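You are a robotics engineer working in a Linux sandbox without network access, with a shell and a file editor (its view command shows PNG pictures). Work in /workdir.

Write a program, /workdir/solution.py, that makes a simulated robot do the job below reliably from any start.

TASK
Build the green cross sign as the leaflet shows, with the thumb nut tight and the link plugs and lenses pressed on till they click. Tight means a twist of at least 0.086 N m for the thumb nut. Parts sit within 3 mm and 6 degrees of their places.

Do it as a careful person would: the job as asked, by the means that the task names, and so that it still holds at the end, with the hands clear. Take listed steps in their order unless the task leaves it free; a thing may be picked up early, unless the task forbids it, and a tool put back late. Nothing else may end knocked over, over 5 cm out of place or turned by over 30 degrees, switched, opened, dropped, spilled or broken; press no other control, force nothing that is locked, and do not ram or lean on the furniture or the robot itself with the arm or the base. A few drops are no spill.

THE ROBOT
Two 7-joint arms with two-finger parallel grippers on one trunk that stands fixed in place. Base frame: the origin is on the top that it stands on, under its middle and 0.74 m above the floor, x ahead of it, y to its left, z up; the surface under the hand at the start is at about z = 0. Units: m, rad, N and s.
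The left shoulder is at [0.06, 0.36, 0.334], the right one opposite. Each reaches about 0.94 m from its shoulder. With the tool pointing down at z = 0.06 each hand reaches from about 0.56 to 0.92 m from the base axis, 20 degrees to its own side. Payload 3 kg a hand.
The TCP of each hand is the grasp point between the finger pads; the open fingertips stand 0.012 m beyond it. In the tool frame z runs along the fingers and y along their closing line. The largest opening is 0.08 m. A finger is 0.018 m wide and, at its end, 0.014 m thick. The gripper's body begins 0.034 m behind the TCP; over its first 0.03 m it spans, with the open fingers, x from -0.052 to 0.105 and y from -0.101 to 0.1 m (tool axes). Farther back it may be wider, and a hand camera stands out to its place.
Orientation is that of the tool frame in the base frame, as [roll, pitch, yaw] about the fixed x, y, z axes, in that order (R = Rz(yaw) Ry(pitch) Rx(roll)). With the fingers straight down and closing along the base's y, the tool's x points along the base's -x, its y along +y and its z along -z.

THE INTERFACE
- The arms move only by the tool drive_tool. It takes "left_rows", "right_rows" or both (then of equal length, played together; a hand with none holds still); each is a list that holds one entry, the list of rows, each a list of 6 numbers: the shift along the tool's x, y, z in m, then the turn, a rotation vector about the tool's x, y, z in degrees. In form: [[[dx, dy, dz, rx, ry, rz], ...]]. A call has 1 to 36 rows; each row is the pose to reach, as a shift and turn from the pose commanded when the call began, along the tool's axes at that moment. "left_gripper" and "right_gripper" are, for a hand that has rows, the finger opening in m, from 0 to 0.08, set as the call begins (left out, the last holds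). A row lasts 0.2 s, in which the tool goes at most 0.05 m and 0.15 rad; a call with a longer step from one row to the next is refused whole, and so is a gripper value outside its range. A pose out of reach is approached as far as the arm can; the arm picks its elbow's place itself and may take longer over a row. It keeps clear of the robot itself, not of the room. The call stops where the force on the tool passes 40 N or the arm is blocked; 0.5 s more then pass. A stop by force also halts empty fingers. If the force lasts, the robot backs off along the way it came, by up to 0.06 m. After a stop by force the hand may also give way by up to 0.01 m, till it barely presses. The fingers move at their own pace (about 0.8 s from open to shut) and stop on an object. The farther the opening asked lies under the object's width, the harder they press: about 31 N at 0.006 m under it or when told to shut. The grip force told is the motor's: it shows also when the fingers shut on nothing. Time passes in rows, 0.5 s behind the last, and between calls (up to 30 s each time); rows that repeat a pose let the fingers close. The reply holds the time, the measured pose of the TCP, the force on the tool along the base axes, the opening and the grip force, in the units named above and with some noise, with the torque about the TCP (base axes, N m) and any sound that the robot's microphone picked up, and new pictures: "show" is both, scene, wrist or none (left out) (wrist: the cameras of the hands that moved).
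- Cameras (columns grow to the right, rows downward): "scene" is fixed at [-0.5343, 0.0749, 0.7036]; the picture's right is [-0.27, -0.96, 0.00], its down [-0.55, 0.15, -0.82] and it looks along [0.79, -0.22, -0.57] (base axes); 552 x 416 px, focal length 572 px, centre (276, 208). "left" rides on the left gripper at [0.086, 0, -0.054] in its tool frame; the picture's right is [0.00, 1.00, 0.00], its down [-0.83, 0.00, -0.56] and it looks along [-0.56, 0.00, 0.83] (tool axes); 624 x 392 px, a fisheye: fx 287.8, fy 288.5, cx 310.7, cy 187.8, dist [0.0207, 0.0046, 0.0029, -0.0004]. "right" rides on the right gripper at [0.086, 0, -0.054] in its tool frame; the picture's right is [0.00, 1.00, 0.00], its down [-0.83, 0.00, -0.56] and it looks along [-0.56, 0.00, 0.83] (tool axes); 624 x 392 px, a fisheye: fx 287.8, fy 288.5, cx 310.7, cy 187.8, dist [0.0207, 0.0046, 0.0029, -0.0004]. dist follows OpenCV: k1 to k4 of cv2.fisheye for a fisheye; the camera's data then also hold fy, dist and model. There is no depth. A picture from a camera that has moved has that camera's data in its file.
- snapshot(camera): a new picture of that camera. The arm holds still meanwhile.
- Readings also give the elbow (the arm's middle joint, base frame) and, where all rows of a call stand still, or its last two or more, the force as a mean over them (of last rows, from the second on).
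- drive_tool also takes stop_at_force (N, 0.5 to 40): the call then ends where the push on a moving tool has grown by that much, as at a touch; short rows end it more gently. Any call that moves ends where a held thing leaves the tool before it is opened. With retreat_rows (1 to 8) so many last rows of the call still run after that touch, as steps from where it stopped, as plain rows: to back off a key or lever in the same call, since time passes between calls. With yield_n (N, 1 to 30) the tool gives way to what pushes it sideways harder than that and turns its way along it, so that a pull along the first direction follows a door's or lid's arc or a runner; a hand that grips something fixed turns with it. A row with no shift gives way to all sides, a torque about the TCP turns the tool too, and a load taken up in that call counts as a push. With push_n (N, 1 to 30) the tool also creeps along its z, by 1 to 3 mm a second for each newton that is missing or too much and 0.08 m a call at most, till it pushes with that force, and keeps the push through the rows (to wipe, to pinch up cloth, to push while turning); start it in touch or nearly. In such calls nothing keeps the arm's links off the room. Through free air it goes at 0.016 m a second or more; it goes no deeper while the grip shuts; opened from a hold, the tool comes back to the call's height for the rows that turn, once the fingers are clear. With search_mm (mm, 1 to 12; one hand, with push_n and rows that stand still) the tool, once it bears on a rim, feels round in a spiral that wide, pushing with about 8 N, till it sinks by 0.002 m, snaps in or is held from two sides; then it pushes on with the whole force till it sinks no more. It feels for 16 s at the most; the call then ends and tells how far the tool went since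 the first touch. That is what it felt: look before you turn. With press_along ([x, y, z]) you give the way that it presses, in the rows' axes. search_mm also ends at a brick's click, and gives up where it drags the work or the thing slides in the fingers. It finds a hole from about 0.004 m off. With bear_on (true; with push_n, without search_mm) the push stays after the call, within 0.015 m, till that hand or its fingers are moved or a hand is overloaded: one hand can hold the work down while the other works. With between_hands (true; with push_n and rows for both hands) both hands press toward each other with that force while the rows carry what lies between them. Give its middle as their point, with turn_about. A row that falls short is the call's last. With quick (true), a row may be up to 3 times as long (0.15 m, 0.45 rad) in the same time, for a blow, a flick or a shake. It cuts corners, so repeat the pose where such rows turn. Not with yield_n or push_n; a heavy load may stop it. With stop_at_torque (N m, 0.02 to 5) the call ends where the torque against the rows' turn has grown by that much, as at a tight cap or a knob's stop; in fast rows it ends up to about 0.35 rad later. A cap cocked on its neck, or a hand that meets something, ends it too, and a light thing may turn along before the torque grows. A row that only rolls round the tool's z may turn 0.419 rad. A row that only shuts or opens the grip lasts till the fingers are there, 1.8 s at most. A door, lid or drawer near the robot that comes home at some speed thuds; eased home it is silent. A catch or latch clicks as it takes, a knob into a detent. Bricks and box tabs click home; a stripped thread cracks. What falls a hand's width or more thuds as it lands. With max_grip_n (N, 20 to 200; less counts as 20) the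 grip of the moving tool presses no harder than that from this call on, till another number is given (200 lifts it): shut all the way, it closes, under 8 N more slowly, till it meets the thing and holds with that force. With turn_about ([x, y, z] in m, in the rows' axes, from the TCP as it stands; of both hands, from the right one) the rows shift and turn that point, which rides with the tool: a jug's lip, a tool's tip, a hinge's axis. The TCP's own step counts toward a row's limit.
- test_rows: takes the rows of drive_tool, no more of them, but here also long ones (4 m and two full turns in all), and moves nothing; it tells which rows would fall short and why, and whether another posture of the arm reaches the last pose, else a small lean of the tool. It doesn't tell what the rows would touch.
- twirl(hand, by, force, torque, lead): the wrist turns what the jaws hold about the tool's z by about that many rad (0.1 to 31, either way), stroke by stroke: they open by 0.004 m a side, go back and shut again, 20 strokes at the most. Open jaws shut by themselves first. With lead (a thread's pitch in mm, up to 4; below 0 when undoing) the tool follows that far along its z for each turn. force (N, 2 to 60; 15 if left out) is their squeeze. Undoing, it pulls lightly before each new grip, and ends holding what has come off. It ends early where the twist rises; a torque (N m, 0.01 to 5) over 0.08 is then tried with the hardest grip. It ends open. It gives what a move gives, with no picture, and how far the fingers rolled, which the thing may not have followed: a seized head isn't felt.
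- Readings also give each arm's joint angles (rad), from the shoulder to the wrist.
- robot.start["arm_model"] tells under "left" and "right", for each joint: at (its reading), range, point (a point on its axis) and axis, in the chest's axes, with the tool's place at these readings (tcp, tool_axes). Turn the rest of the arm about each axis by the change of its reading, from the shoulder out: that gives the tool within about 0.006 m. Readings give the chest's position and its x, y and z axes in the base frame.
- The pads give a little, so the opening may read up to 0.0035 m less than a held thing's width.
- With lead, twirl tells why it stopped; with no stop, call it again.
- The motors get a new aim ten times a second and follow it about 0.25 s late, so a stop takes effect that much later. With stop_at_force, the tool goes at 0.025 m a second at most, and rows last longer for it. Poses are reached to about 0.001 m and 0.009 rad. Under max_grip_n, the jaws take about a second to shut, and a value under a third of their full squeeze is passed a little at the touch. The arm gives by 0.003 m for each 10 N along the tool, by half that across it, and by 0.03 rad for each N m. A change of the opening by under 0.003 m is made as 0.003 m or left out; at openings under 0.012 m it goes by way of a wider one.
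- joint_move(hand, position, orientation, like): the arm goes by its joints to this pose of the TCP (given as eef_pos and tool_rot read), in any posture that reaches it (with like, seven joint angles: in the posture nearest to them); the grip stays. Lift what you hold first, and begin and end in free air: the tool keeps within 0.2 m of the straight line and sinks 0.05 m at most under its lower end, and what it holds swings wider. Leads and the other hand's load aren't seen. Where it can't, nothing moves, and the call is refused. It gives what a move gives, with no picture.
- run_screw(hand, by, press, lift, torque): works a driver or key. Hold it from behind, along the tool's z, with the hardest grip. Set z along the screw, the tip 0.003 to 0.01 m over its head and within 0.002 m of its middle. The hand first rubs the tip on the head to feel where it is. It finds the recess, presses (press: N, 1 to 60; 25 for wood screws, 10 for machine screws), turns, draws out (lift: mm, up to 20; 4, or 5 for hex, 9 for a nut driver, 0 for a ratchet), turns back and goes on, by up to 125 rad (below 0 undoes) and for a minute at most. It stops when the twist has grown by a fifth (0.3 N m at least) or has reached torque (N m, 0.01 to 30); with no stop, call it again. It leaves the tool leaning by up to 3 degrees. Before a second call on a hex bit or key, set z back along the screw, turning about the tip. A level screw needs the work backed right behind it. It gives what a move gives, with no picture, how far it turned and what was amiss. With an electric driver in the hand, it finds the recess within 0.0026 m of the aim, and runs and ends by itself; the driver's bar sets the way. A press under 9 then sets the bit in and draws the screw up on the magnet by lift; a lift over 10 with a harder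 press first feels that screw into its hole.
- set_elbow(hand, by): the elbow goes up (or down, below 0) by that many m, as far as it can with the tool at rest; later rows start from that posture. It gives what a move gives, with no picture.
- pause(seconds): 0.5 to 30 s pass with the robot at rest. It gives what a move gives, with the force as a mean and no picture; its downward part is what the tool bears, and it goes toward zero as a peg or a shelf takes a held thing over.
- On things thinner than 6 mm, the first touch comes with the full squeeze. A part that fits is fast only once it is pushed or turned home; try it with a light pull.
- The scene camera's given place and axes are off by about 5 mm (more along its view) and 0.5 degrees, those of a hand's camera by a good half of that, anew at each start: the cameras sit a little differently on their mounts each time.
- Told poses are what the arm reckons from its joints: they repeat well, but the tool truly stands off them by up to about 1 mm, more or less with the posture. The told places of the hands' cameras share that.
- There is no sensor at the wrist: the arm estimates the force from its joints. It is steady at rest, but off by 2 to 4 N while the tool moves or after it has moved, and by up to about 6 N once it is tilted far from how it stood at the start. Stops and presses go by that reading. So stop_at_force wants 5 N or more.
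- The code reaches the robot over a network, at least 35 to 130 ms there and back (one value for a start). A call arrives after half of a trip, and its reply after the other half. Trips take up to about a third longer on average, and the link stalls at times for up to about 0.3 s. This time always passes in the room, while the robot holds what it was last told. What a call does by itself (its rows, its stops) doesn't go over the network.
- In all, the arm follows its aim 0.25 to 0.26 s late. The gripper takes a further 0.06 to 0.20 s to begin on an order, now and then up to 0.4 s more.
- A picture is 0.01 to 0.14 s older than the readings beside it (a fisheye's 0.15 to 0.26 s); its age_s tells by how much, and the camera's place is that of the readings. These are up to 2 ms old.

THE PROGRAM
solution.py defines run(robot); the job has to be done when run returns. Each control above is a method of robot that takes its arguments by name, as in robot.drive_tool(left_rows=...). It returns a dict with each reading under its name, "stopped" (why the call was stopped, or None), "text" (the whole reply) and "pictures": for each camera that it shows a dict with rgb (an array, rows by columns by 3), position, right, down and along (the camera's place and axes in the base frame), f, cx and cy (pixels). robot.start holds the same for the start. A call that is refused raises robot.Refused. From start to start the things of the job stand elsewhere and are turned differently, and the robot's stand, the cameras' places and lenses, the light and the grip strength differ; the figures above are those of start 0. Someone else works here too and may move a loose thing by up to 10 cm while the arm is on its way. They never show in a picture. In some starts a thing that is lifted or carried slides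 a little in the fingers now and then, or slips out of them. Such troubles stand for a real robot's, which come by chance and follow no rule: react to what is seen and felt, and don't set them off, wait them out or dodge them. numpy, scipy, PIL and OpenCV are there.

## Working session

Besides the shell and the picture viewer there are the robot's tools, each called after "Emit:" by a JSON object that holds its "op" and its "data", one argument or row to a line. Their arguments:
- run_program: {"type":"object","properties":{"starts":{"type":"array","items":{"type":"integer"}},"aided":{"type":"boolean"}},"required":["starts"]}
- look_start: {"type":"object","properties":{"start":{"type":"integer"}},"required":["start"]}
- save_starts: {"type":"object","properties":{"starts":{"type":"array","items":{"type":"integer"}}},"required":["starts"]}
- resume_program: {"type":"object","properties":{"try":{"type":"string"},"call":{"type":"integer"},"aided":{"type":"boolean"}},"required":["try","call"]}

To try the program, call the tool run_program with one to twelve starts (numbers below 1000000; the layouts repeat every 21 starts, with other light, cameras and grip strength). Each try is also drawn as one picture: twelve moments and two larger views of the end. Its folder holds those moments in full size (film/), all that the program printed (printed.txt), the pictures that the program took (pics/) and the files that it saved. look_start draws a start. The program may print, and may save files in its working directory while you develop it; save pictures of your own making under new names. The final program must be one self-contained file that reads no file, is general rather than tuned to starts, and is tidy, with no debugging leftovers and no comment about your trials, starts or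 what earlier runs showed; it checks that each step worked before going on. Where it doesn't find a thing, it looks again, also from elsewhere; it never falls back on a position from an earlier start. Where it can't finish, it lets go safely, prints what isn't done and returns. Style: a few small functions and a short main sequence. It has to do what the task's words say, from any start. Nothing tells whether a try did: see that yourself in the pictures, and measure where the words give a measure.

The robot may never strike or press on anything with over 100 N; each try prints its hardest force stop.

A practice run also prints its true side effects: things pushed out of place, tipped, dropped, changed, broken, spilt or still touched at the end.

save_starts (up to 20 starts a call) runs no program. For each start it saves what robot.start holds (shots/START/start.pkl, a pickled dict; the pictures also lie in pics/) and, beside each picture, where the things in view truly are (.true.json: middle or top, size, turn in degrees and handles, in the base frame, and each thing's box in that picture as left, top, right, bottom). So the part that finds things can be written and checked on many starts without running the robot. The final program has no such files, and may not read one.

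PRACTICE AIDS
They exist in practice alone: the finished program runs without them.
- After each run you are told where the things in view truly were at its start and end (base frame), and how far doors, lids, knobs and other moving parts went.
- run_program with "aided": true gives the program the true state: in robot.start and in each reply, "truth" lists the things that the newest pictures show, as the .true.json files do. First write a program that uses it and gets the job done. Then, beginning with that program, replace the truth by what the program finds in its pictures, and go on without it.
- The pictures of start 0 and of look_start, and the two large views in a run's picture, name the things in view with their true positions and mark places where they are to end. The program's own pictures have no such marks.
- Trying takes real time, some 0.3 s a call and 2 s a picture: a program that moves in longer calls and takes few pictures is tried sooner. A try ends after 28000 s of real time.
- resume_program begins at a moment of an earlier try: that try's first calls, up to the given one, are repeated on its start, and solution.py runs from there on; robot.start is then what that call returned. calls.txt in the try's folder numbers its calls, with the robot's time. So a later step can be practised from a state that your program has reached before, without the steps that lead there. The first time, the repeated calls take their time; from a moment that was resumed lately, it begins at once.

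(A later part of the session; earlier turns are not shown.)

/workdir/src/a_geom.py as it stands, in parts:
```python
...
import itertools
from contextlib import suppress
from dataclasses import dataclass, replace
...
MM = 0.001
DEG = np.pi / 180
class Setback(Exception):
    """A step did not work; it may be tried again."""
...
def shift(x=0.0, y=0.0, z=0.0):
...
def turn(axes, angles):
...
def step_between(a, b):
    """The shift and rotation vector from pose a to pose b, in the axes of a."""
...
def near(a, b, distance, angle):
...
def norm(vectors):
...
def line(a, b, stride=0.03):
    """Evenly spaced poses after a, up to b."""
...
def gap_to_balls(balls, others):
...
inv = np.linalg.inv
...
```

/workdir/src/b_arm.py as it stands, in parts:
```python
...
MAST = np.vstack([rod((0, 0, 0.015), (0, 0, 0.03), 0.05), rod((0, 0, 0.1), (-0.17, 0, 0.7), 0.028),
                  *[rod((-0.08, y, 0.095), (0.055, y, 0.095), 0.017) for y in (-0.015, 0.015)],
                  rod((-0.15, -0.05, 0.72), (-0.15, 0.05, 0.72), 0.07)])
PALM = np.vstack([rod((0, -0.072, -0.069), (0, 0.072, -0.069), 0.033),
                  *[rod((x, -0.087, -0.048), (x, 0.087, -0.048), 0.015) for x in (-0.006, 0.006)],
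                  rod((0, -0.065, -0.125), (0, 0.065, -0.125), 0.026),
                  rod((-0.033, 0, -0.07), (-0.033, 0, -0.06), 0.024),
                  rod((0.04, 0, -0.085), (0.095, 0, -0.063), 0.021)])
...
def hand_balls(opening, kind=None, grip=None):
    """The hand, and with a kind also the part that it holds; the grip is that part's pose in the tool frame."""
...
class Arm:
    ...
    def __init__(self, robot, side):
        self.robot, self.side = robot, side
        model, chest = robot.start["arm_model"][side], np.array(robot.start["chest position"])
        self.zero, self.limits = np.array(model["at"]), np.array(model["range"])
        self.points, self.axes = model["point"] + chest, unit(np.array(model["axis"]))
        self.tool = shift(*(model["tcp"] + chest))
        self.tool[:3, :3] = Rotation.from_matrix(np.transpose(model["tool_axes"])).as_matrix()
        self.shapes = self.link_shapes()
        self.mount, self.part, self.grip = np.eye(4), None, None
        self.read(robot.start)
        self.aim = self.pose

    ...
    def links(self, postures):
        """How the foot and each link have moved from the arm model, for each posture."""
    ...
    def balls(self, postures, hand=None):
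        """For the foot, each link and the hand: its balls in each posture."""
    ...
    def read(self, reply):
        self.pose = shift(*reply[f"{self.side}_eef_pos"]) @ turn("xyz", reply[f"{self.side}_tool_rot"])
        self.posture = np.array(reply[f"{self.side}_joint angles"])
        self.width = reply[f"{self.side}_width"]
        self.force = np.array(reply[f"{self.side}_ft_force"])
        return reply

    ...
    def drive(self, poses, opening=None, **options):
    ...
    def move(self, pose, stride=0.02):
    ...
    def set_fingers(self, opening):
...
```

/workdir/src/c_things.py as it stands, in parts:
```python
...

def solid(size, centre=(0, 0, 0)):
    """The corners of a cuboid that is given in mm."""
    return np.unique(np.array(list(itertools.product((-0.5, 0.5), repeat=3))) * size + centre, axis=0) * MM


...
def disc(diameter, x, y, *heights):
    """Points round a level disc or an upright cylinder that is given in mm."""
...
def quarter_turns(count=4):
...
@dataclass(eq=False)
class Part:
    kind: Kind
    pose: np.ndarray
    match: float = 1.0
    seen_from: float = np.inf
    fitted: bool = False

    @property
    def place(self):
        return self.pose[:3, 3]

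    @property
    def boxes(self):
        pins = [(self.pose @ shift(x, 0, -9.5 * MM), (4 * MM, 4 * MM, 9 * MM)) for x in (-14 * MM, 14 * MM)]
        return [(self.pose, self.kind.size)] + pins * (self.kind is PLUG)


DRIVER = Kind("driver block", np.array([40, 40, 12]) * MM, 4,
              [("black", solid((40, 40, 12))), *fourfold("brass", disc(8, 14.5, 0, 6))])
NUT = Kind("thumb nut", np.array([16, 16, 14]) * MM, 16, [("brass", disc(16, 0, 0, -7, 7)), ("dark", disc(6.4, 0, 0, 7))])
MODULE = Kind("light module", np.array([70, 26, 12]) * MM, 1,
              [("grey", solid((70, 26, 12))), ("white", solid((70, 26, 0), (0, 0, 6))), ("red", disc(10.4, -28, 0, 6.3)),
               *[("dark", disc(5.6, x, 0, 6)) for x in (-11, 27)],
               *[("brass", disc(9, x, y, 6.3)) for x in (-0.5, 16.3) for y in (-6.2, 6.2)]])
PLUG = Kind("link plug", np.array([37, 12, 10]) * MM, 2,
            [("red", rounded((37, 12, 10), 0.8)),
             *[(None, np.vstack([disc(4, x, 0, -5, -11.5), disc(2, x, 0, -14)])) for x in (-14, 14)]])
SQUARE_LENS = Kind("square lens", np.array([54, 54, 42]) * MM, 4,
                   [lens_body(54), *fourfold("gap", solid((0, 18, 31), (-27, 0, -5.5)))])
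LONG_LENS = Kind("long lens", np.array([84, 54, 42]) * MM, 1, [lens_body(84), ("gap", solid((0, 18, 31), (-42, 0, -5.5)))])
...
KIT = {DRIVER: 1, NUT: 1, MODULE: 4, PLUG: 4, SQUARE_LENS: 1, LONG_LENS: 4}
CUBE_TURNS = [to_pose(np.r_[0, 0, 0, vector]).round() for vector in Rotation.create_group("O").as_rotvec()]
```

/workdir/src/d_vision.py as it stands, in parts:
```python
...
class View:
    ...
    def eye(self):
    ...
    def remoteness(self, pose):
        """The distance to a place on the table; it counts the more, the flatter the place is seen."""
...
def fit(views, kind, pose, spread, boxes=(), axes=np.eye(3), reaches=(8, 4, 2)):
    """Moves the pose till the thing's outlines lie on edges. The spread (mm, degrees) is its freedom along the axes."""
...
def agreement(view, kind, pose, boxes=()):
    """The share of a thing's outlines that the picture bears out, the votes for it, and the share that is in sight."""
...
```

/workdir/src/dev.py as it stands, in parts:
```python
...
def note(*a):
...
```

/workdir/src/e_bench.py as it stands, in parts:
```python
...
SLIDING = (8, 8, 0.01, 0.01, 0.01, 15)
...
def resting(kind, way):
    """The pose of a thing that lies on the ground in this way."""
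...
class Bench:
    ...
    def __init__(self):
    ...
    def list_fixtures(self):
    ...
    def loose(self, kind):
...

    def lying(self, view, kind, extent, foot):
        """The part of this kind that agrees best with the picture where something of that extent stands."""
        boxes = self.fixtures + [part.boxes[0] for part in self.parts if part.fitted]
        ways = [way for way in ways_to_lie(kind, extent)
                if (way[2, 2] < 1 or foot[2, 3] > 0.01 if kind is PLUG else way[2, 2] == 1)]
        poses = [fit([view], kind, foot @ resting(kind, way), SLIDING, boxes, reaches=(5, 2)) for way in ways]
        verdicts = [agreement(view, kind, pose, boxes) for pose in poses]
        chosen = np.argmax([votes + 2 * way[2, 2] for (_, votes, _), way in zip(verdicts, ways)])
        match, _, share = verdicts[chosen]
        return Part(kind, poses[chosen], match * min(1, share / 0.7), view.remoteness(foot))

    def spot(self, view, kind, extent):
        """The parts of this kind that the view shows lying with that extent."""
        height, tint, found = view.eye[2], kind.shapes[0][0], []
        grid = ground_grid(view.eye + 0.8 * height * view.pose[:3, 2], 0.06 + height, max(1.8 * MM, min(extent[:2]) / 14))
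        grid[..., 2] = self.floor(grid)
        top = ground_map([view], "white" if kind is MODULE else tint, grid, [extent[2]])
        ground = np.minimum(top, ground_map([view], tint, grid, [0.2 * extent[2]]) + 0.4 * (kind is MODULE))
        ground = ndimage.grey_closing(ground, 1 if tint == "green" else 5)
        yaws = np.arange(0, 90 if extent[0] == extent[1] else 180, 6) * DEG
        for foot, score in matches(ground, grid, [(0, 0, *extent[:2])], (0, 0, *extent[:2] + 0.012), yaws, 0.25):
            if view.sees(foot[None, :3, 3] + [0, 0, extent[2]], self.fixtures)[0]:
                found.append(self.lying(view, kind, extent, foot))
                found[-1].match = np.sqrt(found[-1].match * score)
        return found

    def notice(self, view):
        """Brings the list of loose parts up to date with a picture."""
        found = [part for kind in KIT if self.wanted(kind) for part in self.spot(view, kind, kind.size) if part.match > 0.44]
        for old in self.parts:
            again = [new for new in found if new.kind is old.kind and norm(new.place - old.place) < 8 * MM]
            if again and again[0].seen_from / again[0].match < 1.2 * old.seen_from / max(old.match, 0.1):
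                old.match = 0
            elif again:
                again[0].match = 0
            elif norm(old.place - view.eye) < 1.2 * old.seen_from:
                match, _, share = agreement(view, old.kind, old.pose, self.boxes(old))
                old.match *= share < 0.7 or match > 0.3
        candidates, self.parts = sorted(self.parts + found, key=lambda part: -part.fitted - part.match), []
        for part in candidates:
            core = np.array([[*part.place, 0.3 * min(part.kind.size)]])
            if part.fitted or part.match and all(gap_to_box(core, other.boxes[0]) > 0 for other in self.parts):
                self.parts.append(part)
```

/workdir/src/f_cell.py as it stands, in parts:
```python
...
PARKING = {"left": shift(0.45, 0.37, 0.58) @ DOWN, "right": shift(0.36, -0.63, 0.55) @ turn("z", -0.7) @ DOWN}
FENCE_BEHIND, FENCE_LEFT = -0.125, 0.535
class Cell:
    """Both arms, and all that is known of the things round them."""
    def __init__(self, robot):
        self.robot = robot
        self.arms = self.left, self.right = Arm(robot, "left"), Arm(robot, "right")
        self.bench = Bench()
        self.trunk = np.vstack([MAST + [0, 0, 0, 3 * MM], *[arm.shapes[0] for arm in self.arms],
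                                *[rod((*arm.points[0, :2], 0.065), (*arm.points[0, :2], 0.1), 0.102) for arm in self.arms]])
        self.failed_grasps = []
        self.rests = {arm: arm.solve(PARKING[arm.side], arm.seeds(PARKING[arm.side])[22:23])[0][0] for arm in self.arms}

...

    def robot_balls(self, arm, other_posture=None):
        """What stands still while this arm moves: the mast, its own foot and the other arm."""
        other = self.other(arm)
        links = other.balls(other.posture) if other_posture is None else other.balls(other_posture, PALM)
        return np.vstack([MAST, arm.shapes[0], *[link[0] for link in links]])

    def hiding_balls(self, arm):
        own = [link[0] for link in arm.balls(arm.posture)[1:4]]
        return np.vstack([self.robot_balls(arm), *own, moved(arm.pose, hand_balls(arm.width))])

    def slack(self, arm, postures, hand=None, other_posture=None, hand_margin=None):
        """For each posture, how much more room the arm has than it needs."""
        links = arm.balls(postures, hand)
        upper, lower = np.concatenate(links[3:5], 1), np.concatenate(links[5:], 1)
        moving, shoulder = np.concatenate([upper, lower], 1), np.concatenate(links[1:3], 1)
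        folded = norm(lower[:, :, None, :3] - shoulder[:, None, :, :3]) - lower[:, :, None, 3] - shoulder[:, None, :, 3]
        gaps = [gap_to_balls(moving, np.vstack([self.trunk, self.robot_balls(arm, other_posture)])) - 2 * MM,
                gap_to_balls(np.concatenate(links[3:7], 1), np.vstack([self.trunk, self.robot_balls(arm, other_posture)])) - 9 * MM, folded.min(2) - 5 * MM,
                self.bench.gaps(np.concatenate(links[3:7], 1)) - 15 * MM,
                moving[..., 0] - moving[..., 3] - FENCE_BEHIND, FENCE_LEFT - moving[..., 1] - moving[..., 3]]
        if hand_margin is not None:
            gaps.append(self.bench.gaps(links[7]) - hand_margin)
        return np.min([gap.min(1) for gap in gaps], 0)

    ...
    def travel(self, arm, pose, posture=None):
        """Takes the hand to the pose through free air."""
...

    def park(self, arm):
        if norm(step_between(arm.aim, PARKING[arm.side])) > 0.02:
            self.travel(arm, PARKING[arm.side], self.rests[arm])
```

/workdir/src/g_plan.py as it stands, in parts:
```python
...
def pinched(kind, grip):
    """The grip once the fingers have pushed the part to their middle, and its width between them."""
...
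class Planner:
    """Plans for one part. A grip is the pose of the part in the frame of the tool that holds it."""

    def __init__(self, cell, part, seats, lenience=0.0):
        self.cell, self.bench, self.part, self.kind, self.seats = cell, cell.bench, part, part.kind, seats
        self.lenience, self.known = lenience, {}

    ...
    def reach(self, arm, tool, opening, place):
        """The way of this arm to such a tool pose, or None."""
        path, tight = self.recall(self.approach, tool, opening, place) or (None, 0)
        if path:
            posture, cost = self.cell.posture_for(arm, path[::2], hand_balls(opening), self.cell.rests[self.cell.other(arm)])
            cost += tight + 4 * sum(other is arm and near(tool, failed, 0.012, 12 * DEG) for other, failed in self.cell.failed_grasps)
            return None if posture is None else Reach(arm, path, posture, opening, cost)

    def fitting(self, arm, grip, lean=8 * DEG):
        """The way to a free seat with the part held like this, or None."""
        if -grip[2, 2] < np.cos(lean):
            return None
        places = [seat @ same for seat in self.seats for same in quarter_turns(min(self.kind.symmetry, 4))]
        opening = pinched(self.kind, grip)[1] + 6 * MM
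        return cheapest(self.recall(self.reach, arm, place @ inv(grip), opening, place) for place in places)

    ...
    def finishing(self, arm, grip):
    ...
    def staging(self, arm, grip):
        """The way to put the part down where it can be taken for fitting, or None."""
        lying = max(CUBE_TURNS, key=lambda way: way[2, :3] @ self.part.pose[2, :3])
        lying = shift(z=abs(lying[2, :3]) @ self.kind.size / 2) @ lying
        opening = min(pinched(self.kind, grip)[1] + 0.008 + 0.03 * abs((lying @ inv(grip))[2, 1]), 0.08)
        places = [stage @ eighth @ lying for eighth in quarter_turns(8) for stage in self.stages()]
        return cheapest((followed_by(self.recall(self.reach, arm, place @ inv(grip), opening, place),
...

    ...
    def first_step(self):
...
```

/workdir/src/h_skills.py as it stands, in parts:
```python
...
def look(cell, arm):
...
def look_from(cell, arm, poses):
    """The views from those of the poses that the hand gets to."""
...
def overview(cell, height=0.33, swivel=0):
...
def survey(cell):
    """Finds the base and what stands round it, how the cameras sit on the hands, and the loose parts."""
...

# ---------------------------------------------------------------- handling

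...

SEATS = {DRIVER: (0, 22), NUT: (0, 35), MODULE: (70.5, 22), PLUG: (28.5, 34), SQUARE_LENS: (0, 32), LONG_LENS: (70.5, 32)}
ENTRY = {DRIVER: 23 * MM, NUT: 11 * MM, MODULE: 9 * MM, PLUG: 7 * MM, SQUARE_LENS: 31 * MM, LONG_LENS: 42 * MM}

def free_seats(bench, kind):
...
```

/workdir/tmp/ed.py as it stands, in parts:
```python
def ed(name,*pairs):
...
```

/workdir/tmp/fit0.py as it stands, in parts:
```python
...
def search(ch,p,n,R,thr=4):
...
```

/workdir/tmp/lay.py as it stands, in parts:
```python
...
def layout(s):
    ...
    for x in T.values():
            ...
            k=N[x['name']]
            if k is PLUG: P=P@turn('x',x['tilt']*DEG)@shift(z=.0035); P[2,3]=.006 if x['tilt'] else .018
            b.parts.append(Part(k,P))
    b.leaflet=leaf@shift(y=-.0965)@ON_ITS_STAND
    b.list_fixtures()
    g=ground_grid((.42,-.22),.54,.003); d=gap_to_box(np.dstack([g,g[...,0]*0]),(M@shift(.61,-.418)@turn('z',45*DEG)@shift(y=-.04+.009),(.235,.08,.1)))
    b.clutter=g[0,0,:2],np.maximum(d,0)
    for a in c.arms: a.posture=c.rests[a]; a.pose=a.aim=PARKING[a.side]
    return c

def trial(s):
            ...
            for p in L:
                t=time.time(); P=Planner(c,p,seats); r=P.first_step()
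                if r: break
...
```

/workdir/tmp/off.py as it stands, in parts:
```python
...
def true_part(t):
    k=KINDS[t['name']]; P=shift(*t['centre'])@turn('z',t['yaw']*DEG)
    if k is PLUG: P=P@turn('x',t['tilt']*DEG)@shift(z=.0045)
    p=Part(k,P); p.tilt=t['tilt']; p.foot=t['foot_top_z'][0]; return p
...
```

View /workdir/tmp/a.png

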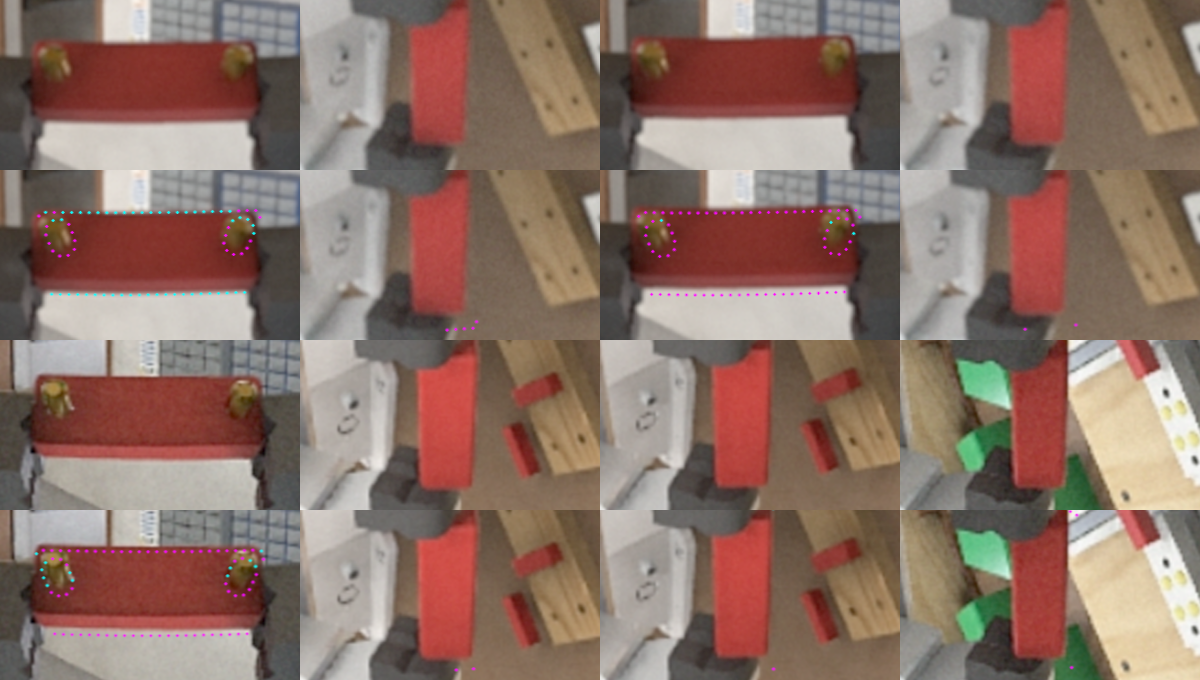

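```bash
cd /workdir && cat > tmp/e.py <<'E'
from ed import ed
ed('a_geom.py','import suppress','import contextmanager, suppress')
ed('b_arm.py','''self.mount, self.part, self.grip = np.eye(4), None, None''','''self.mount, self.part, self.grip, self.clicked = np.eye(4), None, None, False''',
'''        self.force = np.array(reply[f"{self.side}_ft_force"])
''','''        self.clicked |= any(sound in str(reply.get("heard")) for sound in ("snap", "click"))
''')
ed('c_things.py','''    seen_from: float = np.inf
''','''    seen_from: float = AFAR
    lead: float = 0.0
''','''class Part:
''','''class Part:
    """A thing of the kit. Its lead is how many more votes it has for this way round than for any other."""
''','''def solid(size''','''AFAR = 0.6


def solid(size''','disc(4, x, 0, -5, -11.5), disc(2, x, 0, -14)','disc(3.8, x, 0, -6, -11), disc(2, x, 0, -13.3)',
'''

DRIVER = Kind''','''
    def turned_like(self, model):
        """Of the poses in which the part looks the same, the one next to the model."""
        twins = [self.pose @ same for same in quarter_turns(self.kind.symmetry)]
        return min(twins, key=lambda twin: norm(step_between(model, twin)[3:]))

    def lies_at(self, pose):
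        return near(self.turned_like(pose), pose, 8 * MM, 15 * DEG)


DRIVER = Kind''')
ed('e_bench.py',('        chosen = np.argmax([votes','    def spot'),'''        votes = [votes + 2 * way[2, 2] + sum(old.lead for old in self.loose(kind) if old.lies_at(pose))
                 for (_, votes, _), way, pose in zip(verdicts, ways, poses)]
        match, _, share = verdicts[chosen := np.argmax(votes)]
        return Part(kind, poses[chosen], match * min(1, share / 0.7), view.remoteness(foot), np.ptp(sorted(votes)[-2:]))

''',('        for old in self.parts:\n            again','        candidates, self.parts'),'''        for old in [part for part in self.parts if not part.fitted]:
            again = next((new for new in found if new.kind is old.kind and norm(new.place - old.place) < 8 * MM), None)
            if again and again.lies_at(old.pose) and again.seen_from * old.match > 1.2 * old.seen_from * again.match:
                again.match, old.lead = 0, again.lead
            elif again or not self.wanted(old.kind):
                old.match = 0
            elif view.remoteness(old.pose) < min(1.2 * old.seen_from, AFAR):
                pose = fit([view], old.kind, old.pose, SLIDING, self.boxes(old), reaches=(5, 2))
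                match, _, share = agreement(view, old.kind, pose, self.boxes(old))
                if share > 0.7:
                    old.pose, old.match = pose, min(old.match, match) * (match > 0.35)
''')
ed('f_cell.py','self.failed_grasps = []','self.failures = []',
('    def robot_balls','    def slack'),'''    def hiding_balls(self, arm):
        """The parts of the robot that may be in the way of this arm's camera."""
        own, other = [one.balls(one.posture, hand_balls(one.width)) for one in (arm, self.other(arm))]
        return np.vstack([MAST, *[link[0] for link in own[:4] + own[7:] + other]])

''',('        links = arm.balls(postures, hand)\n','        if hand_margin is not'),'''        links, other = arm.balls(postures, hand), self.other(arm)
        others = other.balls(other.posture) if other_posture is None else other.balls(other_posture, PALM)
        shoulder, limb, wrist, lower, moving = [np.concatenate(links[a:b], 1) for a, b in ((1, 3), (3, 7), (5, 7), (5, 8), (3, 8))]
        standing = np.vstack([self.trunk, *[link[0] for link in others]])
        folded = norm(lower[:, :, None, :3] - shoulder[:, None, :, :3]) - lower[:, :, None, 3] - shoulder[:, None, :, 3]
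        gaps = [gap_to_balls(links[7], standing) - 2 * MM, gap_to_balls(limb, standing) - 9 * MM,
                gap_to_balls(wrist, np.concatenate(others[1:3], 1)[0]) - 26 * MM, folded.min(2) - 5 * MM,
                self.bench.gaps(limb) - 15 * MM,
                moving[..., 0] - moving[..., 3] - FENCE_BEHIND, FENCE_LEFT - moving[..., 1] - moving[..., 3]]
''',('    def park(',None),'''    def parked(self, arm):
        return near(arm.aim, PARKING[arm.side], 0.02, 0.02)

    def park(self, arm):
        if not self.parked(arm):
            self.travel(arm, PARKING[arm.side], self.rests[arm])
''')
ed('g_plan.py','self.cell.failed_grasps','self.cell.failures',
'''        if -grip[2, 2] < np.cos(lean):''','''        if -grip[2, 2] < np.cos(lean) or norm(inv(grip)[:2, 3]) > 0.012:''',
'''        lying = max(CUBE_TURNS, key=lambda way: way[2, :3] @ self.part.pose[2, :3])
        lying = shift(z=abs(lying[2, :3]) @ self.kind.size / 2) @ lying
''','''        lying = resting(self.kind, max(CUBE_TURNS, key=lambda way: way[2, :3] @ self.part.pose[2, :3]))
''')
ed('h_skills.py',('# ---------------------------------------------------------------- handling',None),'''def search(cell, kind, attempt):
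    """Looks from more and more places till as many parts of this kind are known as are still wanted."""
    busy = [arm for arm in cell.arms if not cell.parked(arm)]
    views = itertools.chain(*[look_from(cell, arm, [shift(z=0.25 - arm.aim[2, 3]) @ arm.aim]) for arm in busy],
                            overview(cell, (0.25, 0.33)[attempt % 2], (0, 30, -30)[attempt % 3]))
    while len(cell.bench.loose(kind)) < cell.bench.wanted(kind) and (view := next(views, None)):
        cell.bench.notice(view)


# ---------------------------------------------------------------- handling

@contextmanager
def visit(cell, way):
    """Brings the hand to the start of its way, and back there once the work is done or has failed."""
    arm = way.arm
    cell.failures.append((arm, way.path[-1]))
    if arm.part is None:
        arm.set_fingers(way.opening)
    cell.travel(arm, start := way.path[0], way.posture)
    try:
        yield
        cell.failures.pop()
    finally:
        if not near(arm.aim, start, 5 * MM, 3 * DEG):
            if arm.part is None and arm.width < way.opening - 2 * MM:
                arm.set_fingers(way.opening)
            for raised in way.path[1:-1]:
                arm.move(shift(z=max(0, raised[2, 3] - arm.aim[2, 3])) @ arm.aim, 0.015)
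            arm.move(way.path[0], 0.015)


def lower(arm, pose, stride, force=7):
    """Goes gently toward the pose, and tells how far the hand stays short of it."""
    poses = line(arm.aim, pose, stride)
    for first in range(0, len(poses), 36):
        if arm.drive(poses[first:first + 36], stop_at_force=force)["stopped"]:
            break
    return norm(arm.pose[:3, 3] - pose[:3, 3])


def descend(cell, way, part, place, grip):
    """Aims the way anew, at the part at this place in this grip, and goes down it; tells how far the hand stays short."""
    aimed = Planner(cell, part, MM).reach(way.arm, place @ inv(grip), way.opening, place)
    if not aimed:
        raise Setback(f"there is less room round the {part.kind.name} than it seemed")
    way.path = aimed.path
    way.arm.move(way.path[1], 0.015)
    return lower(way.arm, way.path[2], 2 * MM if way.arm.part else 4 * MM)


def find_again(cell, arm, part):
    """The part as a new picture shows it."""
    expected, part.seen_from = part.pose, AFAR
    cell.bench.notice(look(cell, arm))
    for seen in cell.bench.loose(part.kind):
        if seen.lies_at(expected):
            seen.pose = seen.turned_like(expected)
            note("seen", part.kind.name, step_between(expected, seen.pose), seen.match, seen.lead)
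            return seen
    raise Setback(f"the {part.kind.name} does not lie as it seemed to")


def shut_on(arm, part):
    grip, width = pinched(part.kind, inv(arm.pose) @ part.pose)
    arm.set_fingers(0)
    if not part.kind.size[abs(grip[1, :3]).argmax()] - 5 * MM < arm.width < width + 3 * MM:
        raise Setback(f"the fingers did not shut on the {part.kind.name}")
    arm.part, arm.grip = part, grip


def check_grip(cell, arm):
    """Sees how the part now sits between the fingers, and tells how well the picture bears that out."""
    view, part = look(cell, arm), arm.part
    held = arm.pose @ arm.grip
    poses = [fit([view], part.kind, held @ end, (0.6, 0.3, 0.8, 0.1, 2, 0.1), axes=arm.pose[:3, :3], reaches=(16, 8, 4, 2))
             for end in quarter_turns(2 if part.kind is LONG_LENS else 1)]
    verdicts = [agreement(view, part.kind, pose) for pose in poses]
    chosen = int(verdicts[-1][1] > verdicts[0][1] + part.lead + 5)
    note("grip", part.kind.name, step_between(arm.pose, poses[chosen] @ inv(arm.grip)), verdicts[chosen])
    arm.grip = pinched(part.kind, inv(arm.pose) @ poses[chosen])[0]
    return verdicts[chosen][0]


def let_go(cell, arm, opening):
    arm.part.pose, arm.part.seen_from = arm.pose @ arm.grip, AFAR
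    cell.bench.parts.append(arm.part)
    arm.part = None
    arm.set_fingers(opening)


def pick_up(cell, way, part):
    arm, grip = way.arm, inv(way.path[-1]) @ part.pose
    cell.park(cell.other(arm))
    with visit(cell, way):
        part = find_again(cell, arm, part)
        short = descend(cell, way, part, part.pose, grip)
        cell.bench.parts.remove(part)
        if short > 2 * MM:
            raise Setback(f"the fingers met something on their way to the {part.kind.name}")
        shut_on(arm, part)
        look(cell, arm)
    check_grip(cell, arm)


def put_down(cell, way):
    arm, place = way.arm, way.path[-1] @ way.arm.grip
    cell.park(cell.other(arm))
    with visit(cell, way):
        check_grip(cell, arm)
        if descend(cell, way, arm.part, place, arm.grip) > 8 * MM:
            raise Setback(f"something lies where the {arm.part.kind.name} was to be put down")
        let_go(cell, arm, way.opening)


def hand_over(cell, passing):
    giver, taker = passing.giver.arm, passing.taker.arm
    part, grip = giver.part, inv(passing.taker.path[-1]) @ passing.giver.path[0] @ giver.grip
    cell.park(taker)
    cell.travel(giver, passing.giver.path[0], passing.giver.posture)
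    with visit(cell, passing.taker):
        check_grip(cell, giver)
        part.pose = fit([look(cell, taker)], part.kind, giver.pose @ giver.grip, (0.4,) * 6)
        note("passed", step_between(giver.pose @ giver.grip, part.pose))
        taker.move(part.pose @ inv(grip) @ shift(z=-0.025), 0.015)
        if lower(taker, part.pose @ inv(grip), 4 * MM) > 2 * MM:
            raise Setback("the hands met each other")
        shut_on(taker, part)
        giver.part = None
        giver.set_fingers(giver.width + 0.01)
        giver.move(giver.aim @ shift(z=-0.06), 0.015)


def tighten(arm):
    for _ in range(5):
        reply = arm.read(arm.robot.twirl(hand=arm.side, by=25, force=15, torque=0.13, lead=1))
        arm.aim = arm.pose
        if "twist" in str(reply["stopped"]):
            return True
    return False


def press(arm):
    for force in 30, 36:
        lower(arm, shift(z=-0.016) @ arm.aim, 0.8 * MM, force)
        if arm.clicked:
            return True
    return False


def insert(cell, way):
    arm, part, kind, seat = way.arm, way.arm.part, way.arm.part.kind, way.path[-1] @ way.arm.grip

    def height():
        return (arm.pose @ arm.grip)[2, 3] - seat[2, 3]

    cell.park(cell.other(arm))
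    with visit(cell, way):
        check_grip(cell, arm)
        arm.clicked = False
        short = descend(cell, way, part, seat, arm.grip)
        note("short", short)
        if short > 2.5 * MM:
            arm.drive([arm.aim] * 3, push_n=12, search_mm=3)
            note("searched", step_between(way.path[-1], arm.pose))
        if height() > {NUT: 8, PLUG: 6}.get(kind, 4) * MM and not arm.clicked:
            raise Setback(f"the {kind.name} did not go into its seat")
        if kind in (PLUG, SQUARE_LENS, LONG_LENS) and not press(arm):
            raise Setback(f"the {kind.name} did not click")
        part.fitted = tighten(arm) and height() < 3 * MM if kind is NUT else arm.clicked
        note("home", step_between(seat, arm.pose @ arm.grip))
        let_go(cell, arm, way.opening)
    view, boxes = look(cell, arm), cell.bench.boxes(part)
    seen = fit([view], kind, seat, (3, 3, 0.5, 0.5, 0.5, 3), boxes)
    note("seated", step_between(seat, seen), agreement(view, kind, seen, boxes))
    if not (part.fitted or near(seen, seat, 3 * MM, 5 * DEG) and agreement(view, kind, seen, boxes)[0] > 0.35 and kind is not NUT):
        raise Setback(f"the {kind.name} does not sit right")
    part.pose, part.fitted = seat, True


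# ---------------------------------------------------------------- the job

def fetch(cell, kind, attempt):
    bench = cell.bench
    search(cell, kind, attempt)
    for part in sorted(bench.loose(kind), key=lambda part: norm(part.place - bench.base[:3, 3]) - part.match):
        if way := Planner(cell, part).first_step():
            return pick_up(cell, way, part)
    bench.parts = [replace(part, seen_from=AFAR) for part in bench.parts if part not in bench.loose(kind)]
    raise Setback(f"no {kind.name} is within reach")


def carry_on(cell, arm):
    """Takes the held part to its seat, or else to the other hand, or else to where it can be taken anew."""
    planner = Planner(cell, arm.part, MM)
    if way := planner.fitting(arm, arm.grip):
        insert(cell, way)
    elif passing := planner.finishing(arm, arm.grip):
        hand_over(cell, passing)
    elif way := planner.staging(arm, arm.grip):
        put_down(cell, way)
    else:
        raise Setback(f"there is no way on with the {arm.part.kind.name}")


def fit_one(cell, kind):
    wanted, attempt = cell.bench.wanted(kind), 0
    while cell.bench.wanted(kind) == wanted:
        try:
            if holding := [arm for arm in cell.arms if arm.part]:
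                carry_on(cell, holding[0])
            else:
                fetch(cell, kind, attempt)
        except Setback as setback:
            note("SETBACK", setback)
            if (attempt := attempt + 1) > 6:
                raise


def run(robot):
    cell = Cell(robot)
    try:
        survey(cell)
        for kind, count in KIT.items():
            for _ in range(count):
                fit_one(cell, kind)
    except Setback as setback:
        missing = ", ".join(f"{kind.name} ({count})" for kind in KIT if (count := cell.bench.wanted(kind)))
        print(f"Stopped because {setback}. Not fitted: {missing}.")
    for arm in cell.arms:
        with suppress(Setback):
            cell.park(arm)
''')
ed('g_plan.py','''    def __init__(self, cell, part, seats, lenience=0.0):
        self.cell, self.bench, self.part, self.kind, self.seats = cell, cell.bench, part, part.kind, seats
''','''    def __init__(self, cell, part, lenience=0.0):
        self.cell, self.bench, self.part, self.kind = cell, cell.bench, part, part.kind
''','for seat in self.seats for same','for seat in self.bench.free_seats(self.kind) for same')
ed('e_bench.py','''    def lying(self''','''    def free_seats(self, kind):
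        radius, height = np.array(SEATS[kind]) * MM
        seats = [self.base @ quarter @ shift(radius, 0, height) for quarter in quarter_turns()[:KIT[kind]]]
        taken = [part.place for part in self.parts if part.fitted and part.kind is kind]
        return [seat for seat in seats if all(norm(seat[:3, 3] - place) > 0.01 for place in taken)]

    def lying(self''')
ed('c_things.py','CUBE_TURNS =','''SEATS = {DRIVER: (0, 22), NUT: (0, 35), MODULE: (70.5, 22), PLUG: (28.5, 34), SQUARE_LENS: (0, 32), LONG_LENS: (70.5, 32)}
CUBE_TURNS =''')
E
cd tmp && python3 e.py && cd .. && python3 - <<'E'
s=open('tmp/lay.py').read()
s=s.replace("@shift(z=.0035)","@shift(z=.0045)")
i=s.index("    b.list_fixtures()"); j=s.index("    for a in c.arms: a.posture")
s=s[:i]+"    b.rack=M@shift(.6235,-.4315,.042)@turn('z',-135*DEG); b.list_fixtures()\n"+s[j:]
s=s.replace("Planner(c,p,seats)","Planner(c,p)")
open('tmp/lay.py','w').write(s)
E
sh mk.sh && time OMP_NUM_THREADS=1 python3 tmp/lay.py
```

```text
1324 solution.py
0 11s dri:L0 thu:L3 lig:LS5 lig:L2 lig:L1 lig:R2 lin:LS2 lin:Rp2 lin:RS1 lin:LS2 squ:LS3 lon:R2 lon:RS6 lon:L1 lon:RS2
1 12s dri:LS4 thu:L0 lig:L1 lig:L1 lig:R1 lig:RS1 lin:RS2 lin:R3 lin:LS5 lin:Lp6 squ:R3 lon:R1 lon:R1 lon:L3 lon:RS6
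2 6s dri:L2 thu:L0 lig:LS1 lig:LS2 lig:L1 lig:RS2 lin:Lp4 lin:Rp5 lin:RS1 lin:Rp2 squ:R3 lon:LS3 lon:RS2 lon:RS4 lon:R1
3 14s dri:RS3 thu:L1 lig:L0 lig:L1 lig:R0 lig:L1 lin:LS3 lin:Rp3 lin:RS3 lin:RS2 squ:R2 lon:R1 lon:RS7 lon:L1 lon:RS2
4 10s dri:L1 thu:L0 lig:L1 lig:LS3 lig:LS3 lig:R2 lin:Rp4 lin:RS1 lin:RS2 lin:Lp6 squ:R2 lon:R1 lon:RS7 lon:R1 lon:RS1
5 5s dri:L0 thu:LS5 lig:LS3 lig:L2 lig:L2 lig:LS2 lin:Rp4 lin:Lp4 lin:Rp3 squ:R2 lon:RS3 lon:R3 lon:L3 lon:RS2
6 12s dri:R2 thu:RS8 lig:L1 lig:L0 lig:R2 lig:L1 lin:LS3 lin:RS1 lin:LS3 lin:RS3 squ:R3 lon:R1 lon:RS3 lon:L2 lon:R1
7 8s dri:R4 thu:L1 lig:R1 lig:L6 lig:R2 lig:L1 lin:LS2 lin:LS2 lin:LS4 lin:Rp4 squ:LS1 lon:R1 lon:R3 lon:L2 lon:RS3
8 10s dri:LS4 thu:L1 lig:LS1 lig:L1 lig:L1 lig:R1 lin:LS1 lin:LS2 lin:RS2 lin:RS2 squ:RS3 lon:R1 lon:R3 lon:L2 lon:RS4
9 14s dri:LS3 thu:L0 lig:LS6 lig:L1 lig:R1 lig:L3 lin:LS3 lin:LS2 lin:RS2 lin:RS2 squ:RS3 lon:R1 lon:RS5 lon:R2 lon:RS1
10 12s dri:L3 **FAIL thumb nut [145.0, -293.0] -169.0** lig:L1 lig:LS2 lig:L1 lig:L0 lin:Rp2 lin:RS4 lin:Lp5 lin:RS2 squ:R2 lon:RS3 lon:RS4 lon:L1 lon:RS2
11 8s dri:L0 thu:LS1 lig:R1 lig:LS1 lig:L2 lig:R1 lin:RS1 lin:LS2 lin:LS2 lin:Rp3 squ:R2 lon:R1 lon:LS2 lon:RS3 lon:RS2
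12 10s dri:LS2 thu:RS2 lig:L1 lig:R0 lig:L1 lig:RS2 lin:RS2 lin:RS2 lin:Rp6 lin:Lp3 squ:R1 lon:RS4 lon:R2 lon:L1 lon:RS1
13 11s dri:L0 thu:R2 lig:L1 lig:LS2 lig:R1 lig:RS2 lin:Lp3 lin:LS2 lin:LS2 lin:LS3 squ:RS2 lon:L2 lon:RS9 lon:R2 lon:RS2
14 25s dri:L0 thu:L2 lig:L1 lig:LS3 lig:R2 lig:L3 lin:RS7 lin:RS3 lin:RS2 lin:Rp4 squ:R2 lon:RS5 lon:RS2 lon:L2 lon:RS10(13s)
15 13s dri:LS3 thu:R1 lig:LS1 lig:LS5 lig:L1 lig:R1 lin:Lp3 lin:RS5 lin:Rp3 lin:R1 squ:R2 lon:RS3 lon:RS4 lon:R2 lon:RS1
16 13s dri:LS5 thu:LS1 lig:R1 lig:L1 lig:LS3 lig:R1 lin:Lp3 lin:RS6 lin:RS2 lin:Lp5 squ:R2 lon:RS6 lon:R3 lon:R1 lon:RS1
17 8s dri:L2 thu:L2 lig:L0 lig:L1 lig:LS1 lig:RS0 lin:Lp3 lin:LS2 lin:RS1 lin:RS2 squ:LS2 lon:R1 lon:R3 lon:L1 lon:RS2
18 9s dri:L1 thu:L1 lig:R5 lig:L0 lig:LS0 lig:LS1 lin:LS1 lin:LS3 lin:Rp3 lin:Rp3 squ:RS4 lon:RS4 lon:RS1 lon:RS3 lon:RS4
19 8s dri:RS4 lig:LS0 lig:R0 lig:L1 lig:LS2 lin:LS1 lin:Lp3 lin:Lp4 lin:RS1 squ:RS2 lon:R1 lon:RS2 lon:L2 lon:R1
real	1m51.039s
user	3m38.598s
sys	0m0.931s
```

Emit:
{"op": "run_program", "data": {
  "starts": [21,22,2,3,26,7],
  "aided": true
}}

```text
start 21: the program ran to its end; ended at 1198 s after 666 calls; force stops 0; side effects: none; picture: runs/016_start21/film.png
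truly, at the start (base frame, m): driver block middle [0.141, -0.142, 0.006], turned 80.0 degrees; light module middle [0.107, -0.244, 0.006], turned -65.0 degrees; light module middle [0.295, 0.095, 0.006], turned 48.0 degrees; light module middle [0.207, 0.0, 0.006], turned 128.0 degrees; light module middle [0.155, 0.189, 0.006], turned 154.0 degrees; thumb nut middle [0.049, -0.1, 0.007], turned 84.0 degrees; square lens middle [0.329, -0.402, 0.021], turned -121.0 degrees; link plug middle [0.258, -0.042, 0.006], turned -135.0 degrees; long lens middle [0.434, -0.349, 0.021], turned 48.0 degrees; link plug middle [0.193, -0.062, 0.006], turned -3.0 degrees; long lens middle [0.573, -0.344, 0.021], turned 46.0 degrees; link plug middle [0.314, 0.17, 0.006], turned 136.0 degrees; long lens middle [0.552, -0.22, 0.021], turned 31.0 degrees; link plug middle [0.282, 0.005, 0.006], turned -51.0 degrees; long lens middle [0.726, -0.233, 0.021], turned -141.0 degrees; sign leaflet middle [0.565, 0.005, 0.133], turned -44.0 degrees
truly, at the end (base frame, m): square lens middle [0.358, -0.173, 0.038], turned 45.0 degrees; long lens middle [0.408, -0.123, 0.038], turned 45.0 degrees; long lens middle [0.308, -0.222, 0.038], turned -135.0 degrees; long lens middle [0.308, -0.123, 0.038], turned 135.0 degrees; long lens middle [0.408, -0.222, 0.038], turned -45.0 degrees

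start 22: the program ran to its end; ended at 1148 s after 647 calls; force stops 0; side effects: none; picture: runs/016_start22/film.png
truly, at the start (base frame, m): driver block middle [0.325, 0.191, 0.006], turned 29.0 degrees; light module middle [0.212, -0.037, 0.006], turned -33.0 degrees; light module middle [0.262, 0.007, 0.006], turned 138.0 degrees; light module middle [0.294, 0.075, 0.006], turned -13.0 degrees; light module middle [0.111, 0.17, 0.006], turned 53.0 degrees; thumb nut middle [0.36, 0.03, 0.007], turned -100.0 degrees; square lens middle [0.373, -0.433, 0.021], turned 155.0 degrees; link plug middle [0.099, 0.095, 0.006], turned 42.0 degrees; long lens middle [0.436, -0.489, 0.021], turned -138.0 degrees; link plug middle [0.168, 0.071, 0.014], turned -47.0 degrees; long lens middle [0.485, -0.318, 0.021], turned -69.0 degrees; link plug middle [0.084, -0.038, 0.006], turned 48.0 degrees; long lens middle [0.585, -0.233, 0.021], turned 44.0 degrees; link plug middle [0.099, -0.154, 0.006], turned 118.0 degrees; long lens middle [0.61, -0.328, 0.021], turned 48.0 degrees; sign leaflet middle [0.541, 0.039, 0.133], turned -45.0 degrees
truly, at the end (base frame, m): square lens middle [0.358, -0.173, 0.038], turned -45.0 degrees; long lens middle [0.308, -0.222, 0.038], turned -135.0 degrees; long lens middle [0.408, -0.222, 0.038], turned -45.0 degrees; long lens middle [0.408, -0.123, 0.038], turned 45.0 degrees; long lens middle [0.308, -0.123, 0.038], turned 135.0 degrees

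start 2: the program ran to its end; ended at 1265 s after 705 calls; force stops 0; side effects: none; picture: runs/016_start2/film.png
truly, at the start (base frame, m): driver block middle [0.058, -0.177, 0.006], turned -152.0 degrees; light module middle [0.154, -0.079, 0.006], turned 47.0 degrees; light module middle [0.199, -0.272, 0.006], turned 79.0 degrees; light module middle [0.28, 0.04, 0.006], turned -43.0 degrees; light module middle [0.333, 0.054, 0.006], turned -52.0 degrees; square lens middle [0.364, -0.509, 0.021], turned 47.0 degrees; link plug middle [0.132, -0.158, 0.006], turned 12.0 degrees; long lens middle [0.255, -0.359, 0.021], turned -166.0 degrees; link plug middle [0.18, -0.003, 0.006], turned 37.0 degrees; long lens middle [0.49, -0.399, 0.021], turned 12.0 degrees; link plug middle [0.297, 0.169, 0.006], turned -64.0 degrees; long lens middle [0.587, -0.31, 0.021], turned 59.0 degrees; link plug middle [0.239, -0.012, 0.006], turned -80.0 degrees; long lens middle [0.728, -0.235, 0.021], turned 11.0 degrees; label clip middle [0.543, -0.567, 0.014], turned -45.0 degrees; sign leaflet middle [0.541, 0.032, 0.133], turned -45.0 degrees
truly, at the end (base frame, m): light module middle [0.408, -0.222, 0.028], turned -45.0 degrees; square lens middle [0.358, -0.173, 0.038], turned -135.0 degrees; long lens middle [0.408, -0.123, 0.038], turned 45.0 degrees; link plug middle [0.378, -0.193, 0.036], turned -45.0 degrees; long lens middle [0.308, -0.222, 0.038], turned -135.0 degrees; long lens middle [0.308, -0.123, 0.038], turned 135.0 degrees; long lens middle [0.408, -0.222, 0.038], turned -45.0 degrees

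start 3: the program ran to its end; ended at 1489 s after 825 calls; force stops 2, the hardest at 60 N; side effects: none; picture: runs/016_start3/film.png
truly, at the start (base frame, m): driver block middle [0.228, -0.401, 0.006], turned 93.0 degrees; light module middle [0.203, -0.078, 0.006], turned -148.0 degrees; light module middle [0.256, -0.01, 0.006], turned -47.0 degrees; light module middle [0.236, 0.235, 0.006], turned -99.0 degrees; light module middle [0.318, 0.033, 0.006], turned 16.0 degrees; thumb nut middle [0.123, -0.1, 0.007], turned -19.0 degrees; square lens middle [0.401, -0.461, 0.021], turned -177.0 degrees; link plug middle [0.154, -0.189, 0.006], turned -135.0 degrees; long lens middle [0.468, -0.345, 0.021], turned 46.0 degrees; link plug middle [0.275, 0.081, 0.006], turned 111.0 degrees; long lens middle [0.578, -0.341, 0.021], turned 39.0 degrees; link plug middle [0.085, 0.131, 0.006], turned 94.0 degrees; long lens middle [0.546, -0.234, 0.021], turned 48.0 degrees; link plug middle [0.355, 0.229, 0.006], turned 138.0 degrees; long lens middle [0.657, -0.269, 0.021], turned -147.0 degrees; sign leaflet middle [0.551, 0.021, 0.133], turned -45.0 degrees
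truly, at the end (base frame, m): light module middle [0.308, -0.223, 0.028], turned -135.0 degrees; square lens middle [0.358, -0.173, 0.038], turned 45.0 degrees; long lens middle [0.408, -0.222, 0.038], turned -45.0 degrees; long lens middle [0.351, -0.071, 0.057], turned -97.0 degrees; long lens middle [0.408, -0.123, 0.038], turned 45.0 degrees; link plug middle [0.338, -0.193, 0.036], turned -135.0 degrees; long lens middle [0.308, -0.123, 0.038], turned 134.0 degrees
Stopped because no long lens is within reach. Not fitted: long lens (1).

start 26: the program ran to its end; ended at 1192 s after 661 calls; force stops 0; side effects: none; picture: runs/016_start26/film.png
truly, at the start (base frame, m): driver block middle [0.147, -0.13, 0.006], turned 90.0 degrees; light module middle [0.15, -0.241, 0.006], turned 103.0 degrees; light module middle [0.235, -0.014, 0.006], turned -39.0 degrees; light module middle [0.255, 0.048, 0.006], turned -68.0 degrees; light module middle [0.308, 0.074, 0.006], turned -45.0 degrees; thumb nut middle [0.044, -0.228, 0.007], turned 47.0 degrees; square lens middle [0.463, -0.345, 0.021], turned -131.0 degrees; link plug middle [0.111, 0.142, 0.006], turned -176.0 degrees; long lens middle [0.244, -0.335, 0.021], turned 153.0 degrees; long lens middle [0.395, -0.428, 0.021], turned 49.0 degrees; link plug middle [0.193, -0.053, 0.006], turned 135.0 degrees; long lens middle [0.571, -0.244, 0.021], turned 58.0 degrees; link plug middle [0.325, 0.192, 0.006], turned 81.0 degrees; long lens middle [0.631, -0.303, 0.021], turned 45.0 degrees; sign leaflet middle [0.553, 0.009, 0.133], turned -45.0 degrees; label clip middle [0.543, -0.567, 0.014], turned -45.0 degrees
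truly, at the end (base frame, m): square lens middle [0.358, -0.173, 0.038], turned 45.0 degrees; long lens middle [0.308, -0.123, 0.038], turned 135.0 degrees; long lens middle [0.408, -0.222, 0.038], turned -45.0 degrees; long lens middle [0.408, -0.123, 0.038], turned 45.0 degrees; long lens middle [0.308, -0.222, 0.038], turned -135.0 degrees

start 7: the program ran to its end; ended at 1205 s after 651 calls; force stops 0; side effects: none; picture: runs/016_start7/film.png
truly, at the start (base frame, m): driver block middle [0.385, -0.397, 0.006], turned 40.0 degrees; light module middle [0.063, 0.144, 0.006], turned 122.0 degrees; light module middle [0.341, 0.208, 0.006], turned 107.0 degrees; light module middle [0.301, 0.139, 0.006], turned -179.0 degrees; light module middle [0.299, 0.017, 0.006], turned 37.0 degrees; thumb nut middle [0.258, -0.07, 0.007], turned -42.0 degrees; square lens middle [0.181, -0.242, 0.021], turned -24.0 degrees; link plug middle [0.188, -0.039, 0.006], turned 72.0 degrees; long lens middle [0.493, -0.314, 0.021], turned 19.0 degrees; link plug middle [0.148, -0.086, 0.006], turned 48.0 degrees; long lens middle [0.334, -0.518, 0.021], turned -47.0 degrees; link plug middle [0.426, -0.026, 0.006], turned -22.0 degrees; long lens middle [0.573, -0.241, 0.021], turned 49.0 degrees; link plug middle [0.473, -0.078, 0.006], turned 149.0 degrees; long lens middle [0.635, -0.293, 0.021], turned 32.0 degrees; sign leaflet middle [0.551, 0.021, 0.133], turned -45.0 degrees
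truly, at the end (base frame, m): square lens middle [0.358, -0.173, 0.038], turned 135.0 degrees; long lens middle [0.408, -0.222, 0.038], turned -45.0 degrees; long lens middle [0.408, -0.123, 0.038], turned 45.0 degrees; long lens middle [0.308, -0.123, 0.038], turned 135.0 degrees; long lens middle [0.308, -0.222, 0.038], turned -135.0 degrees
```

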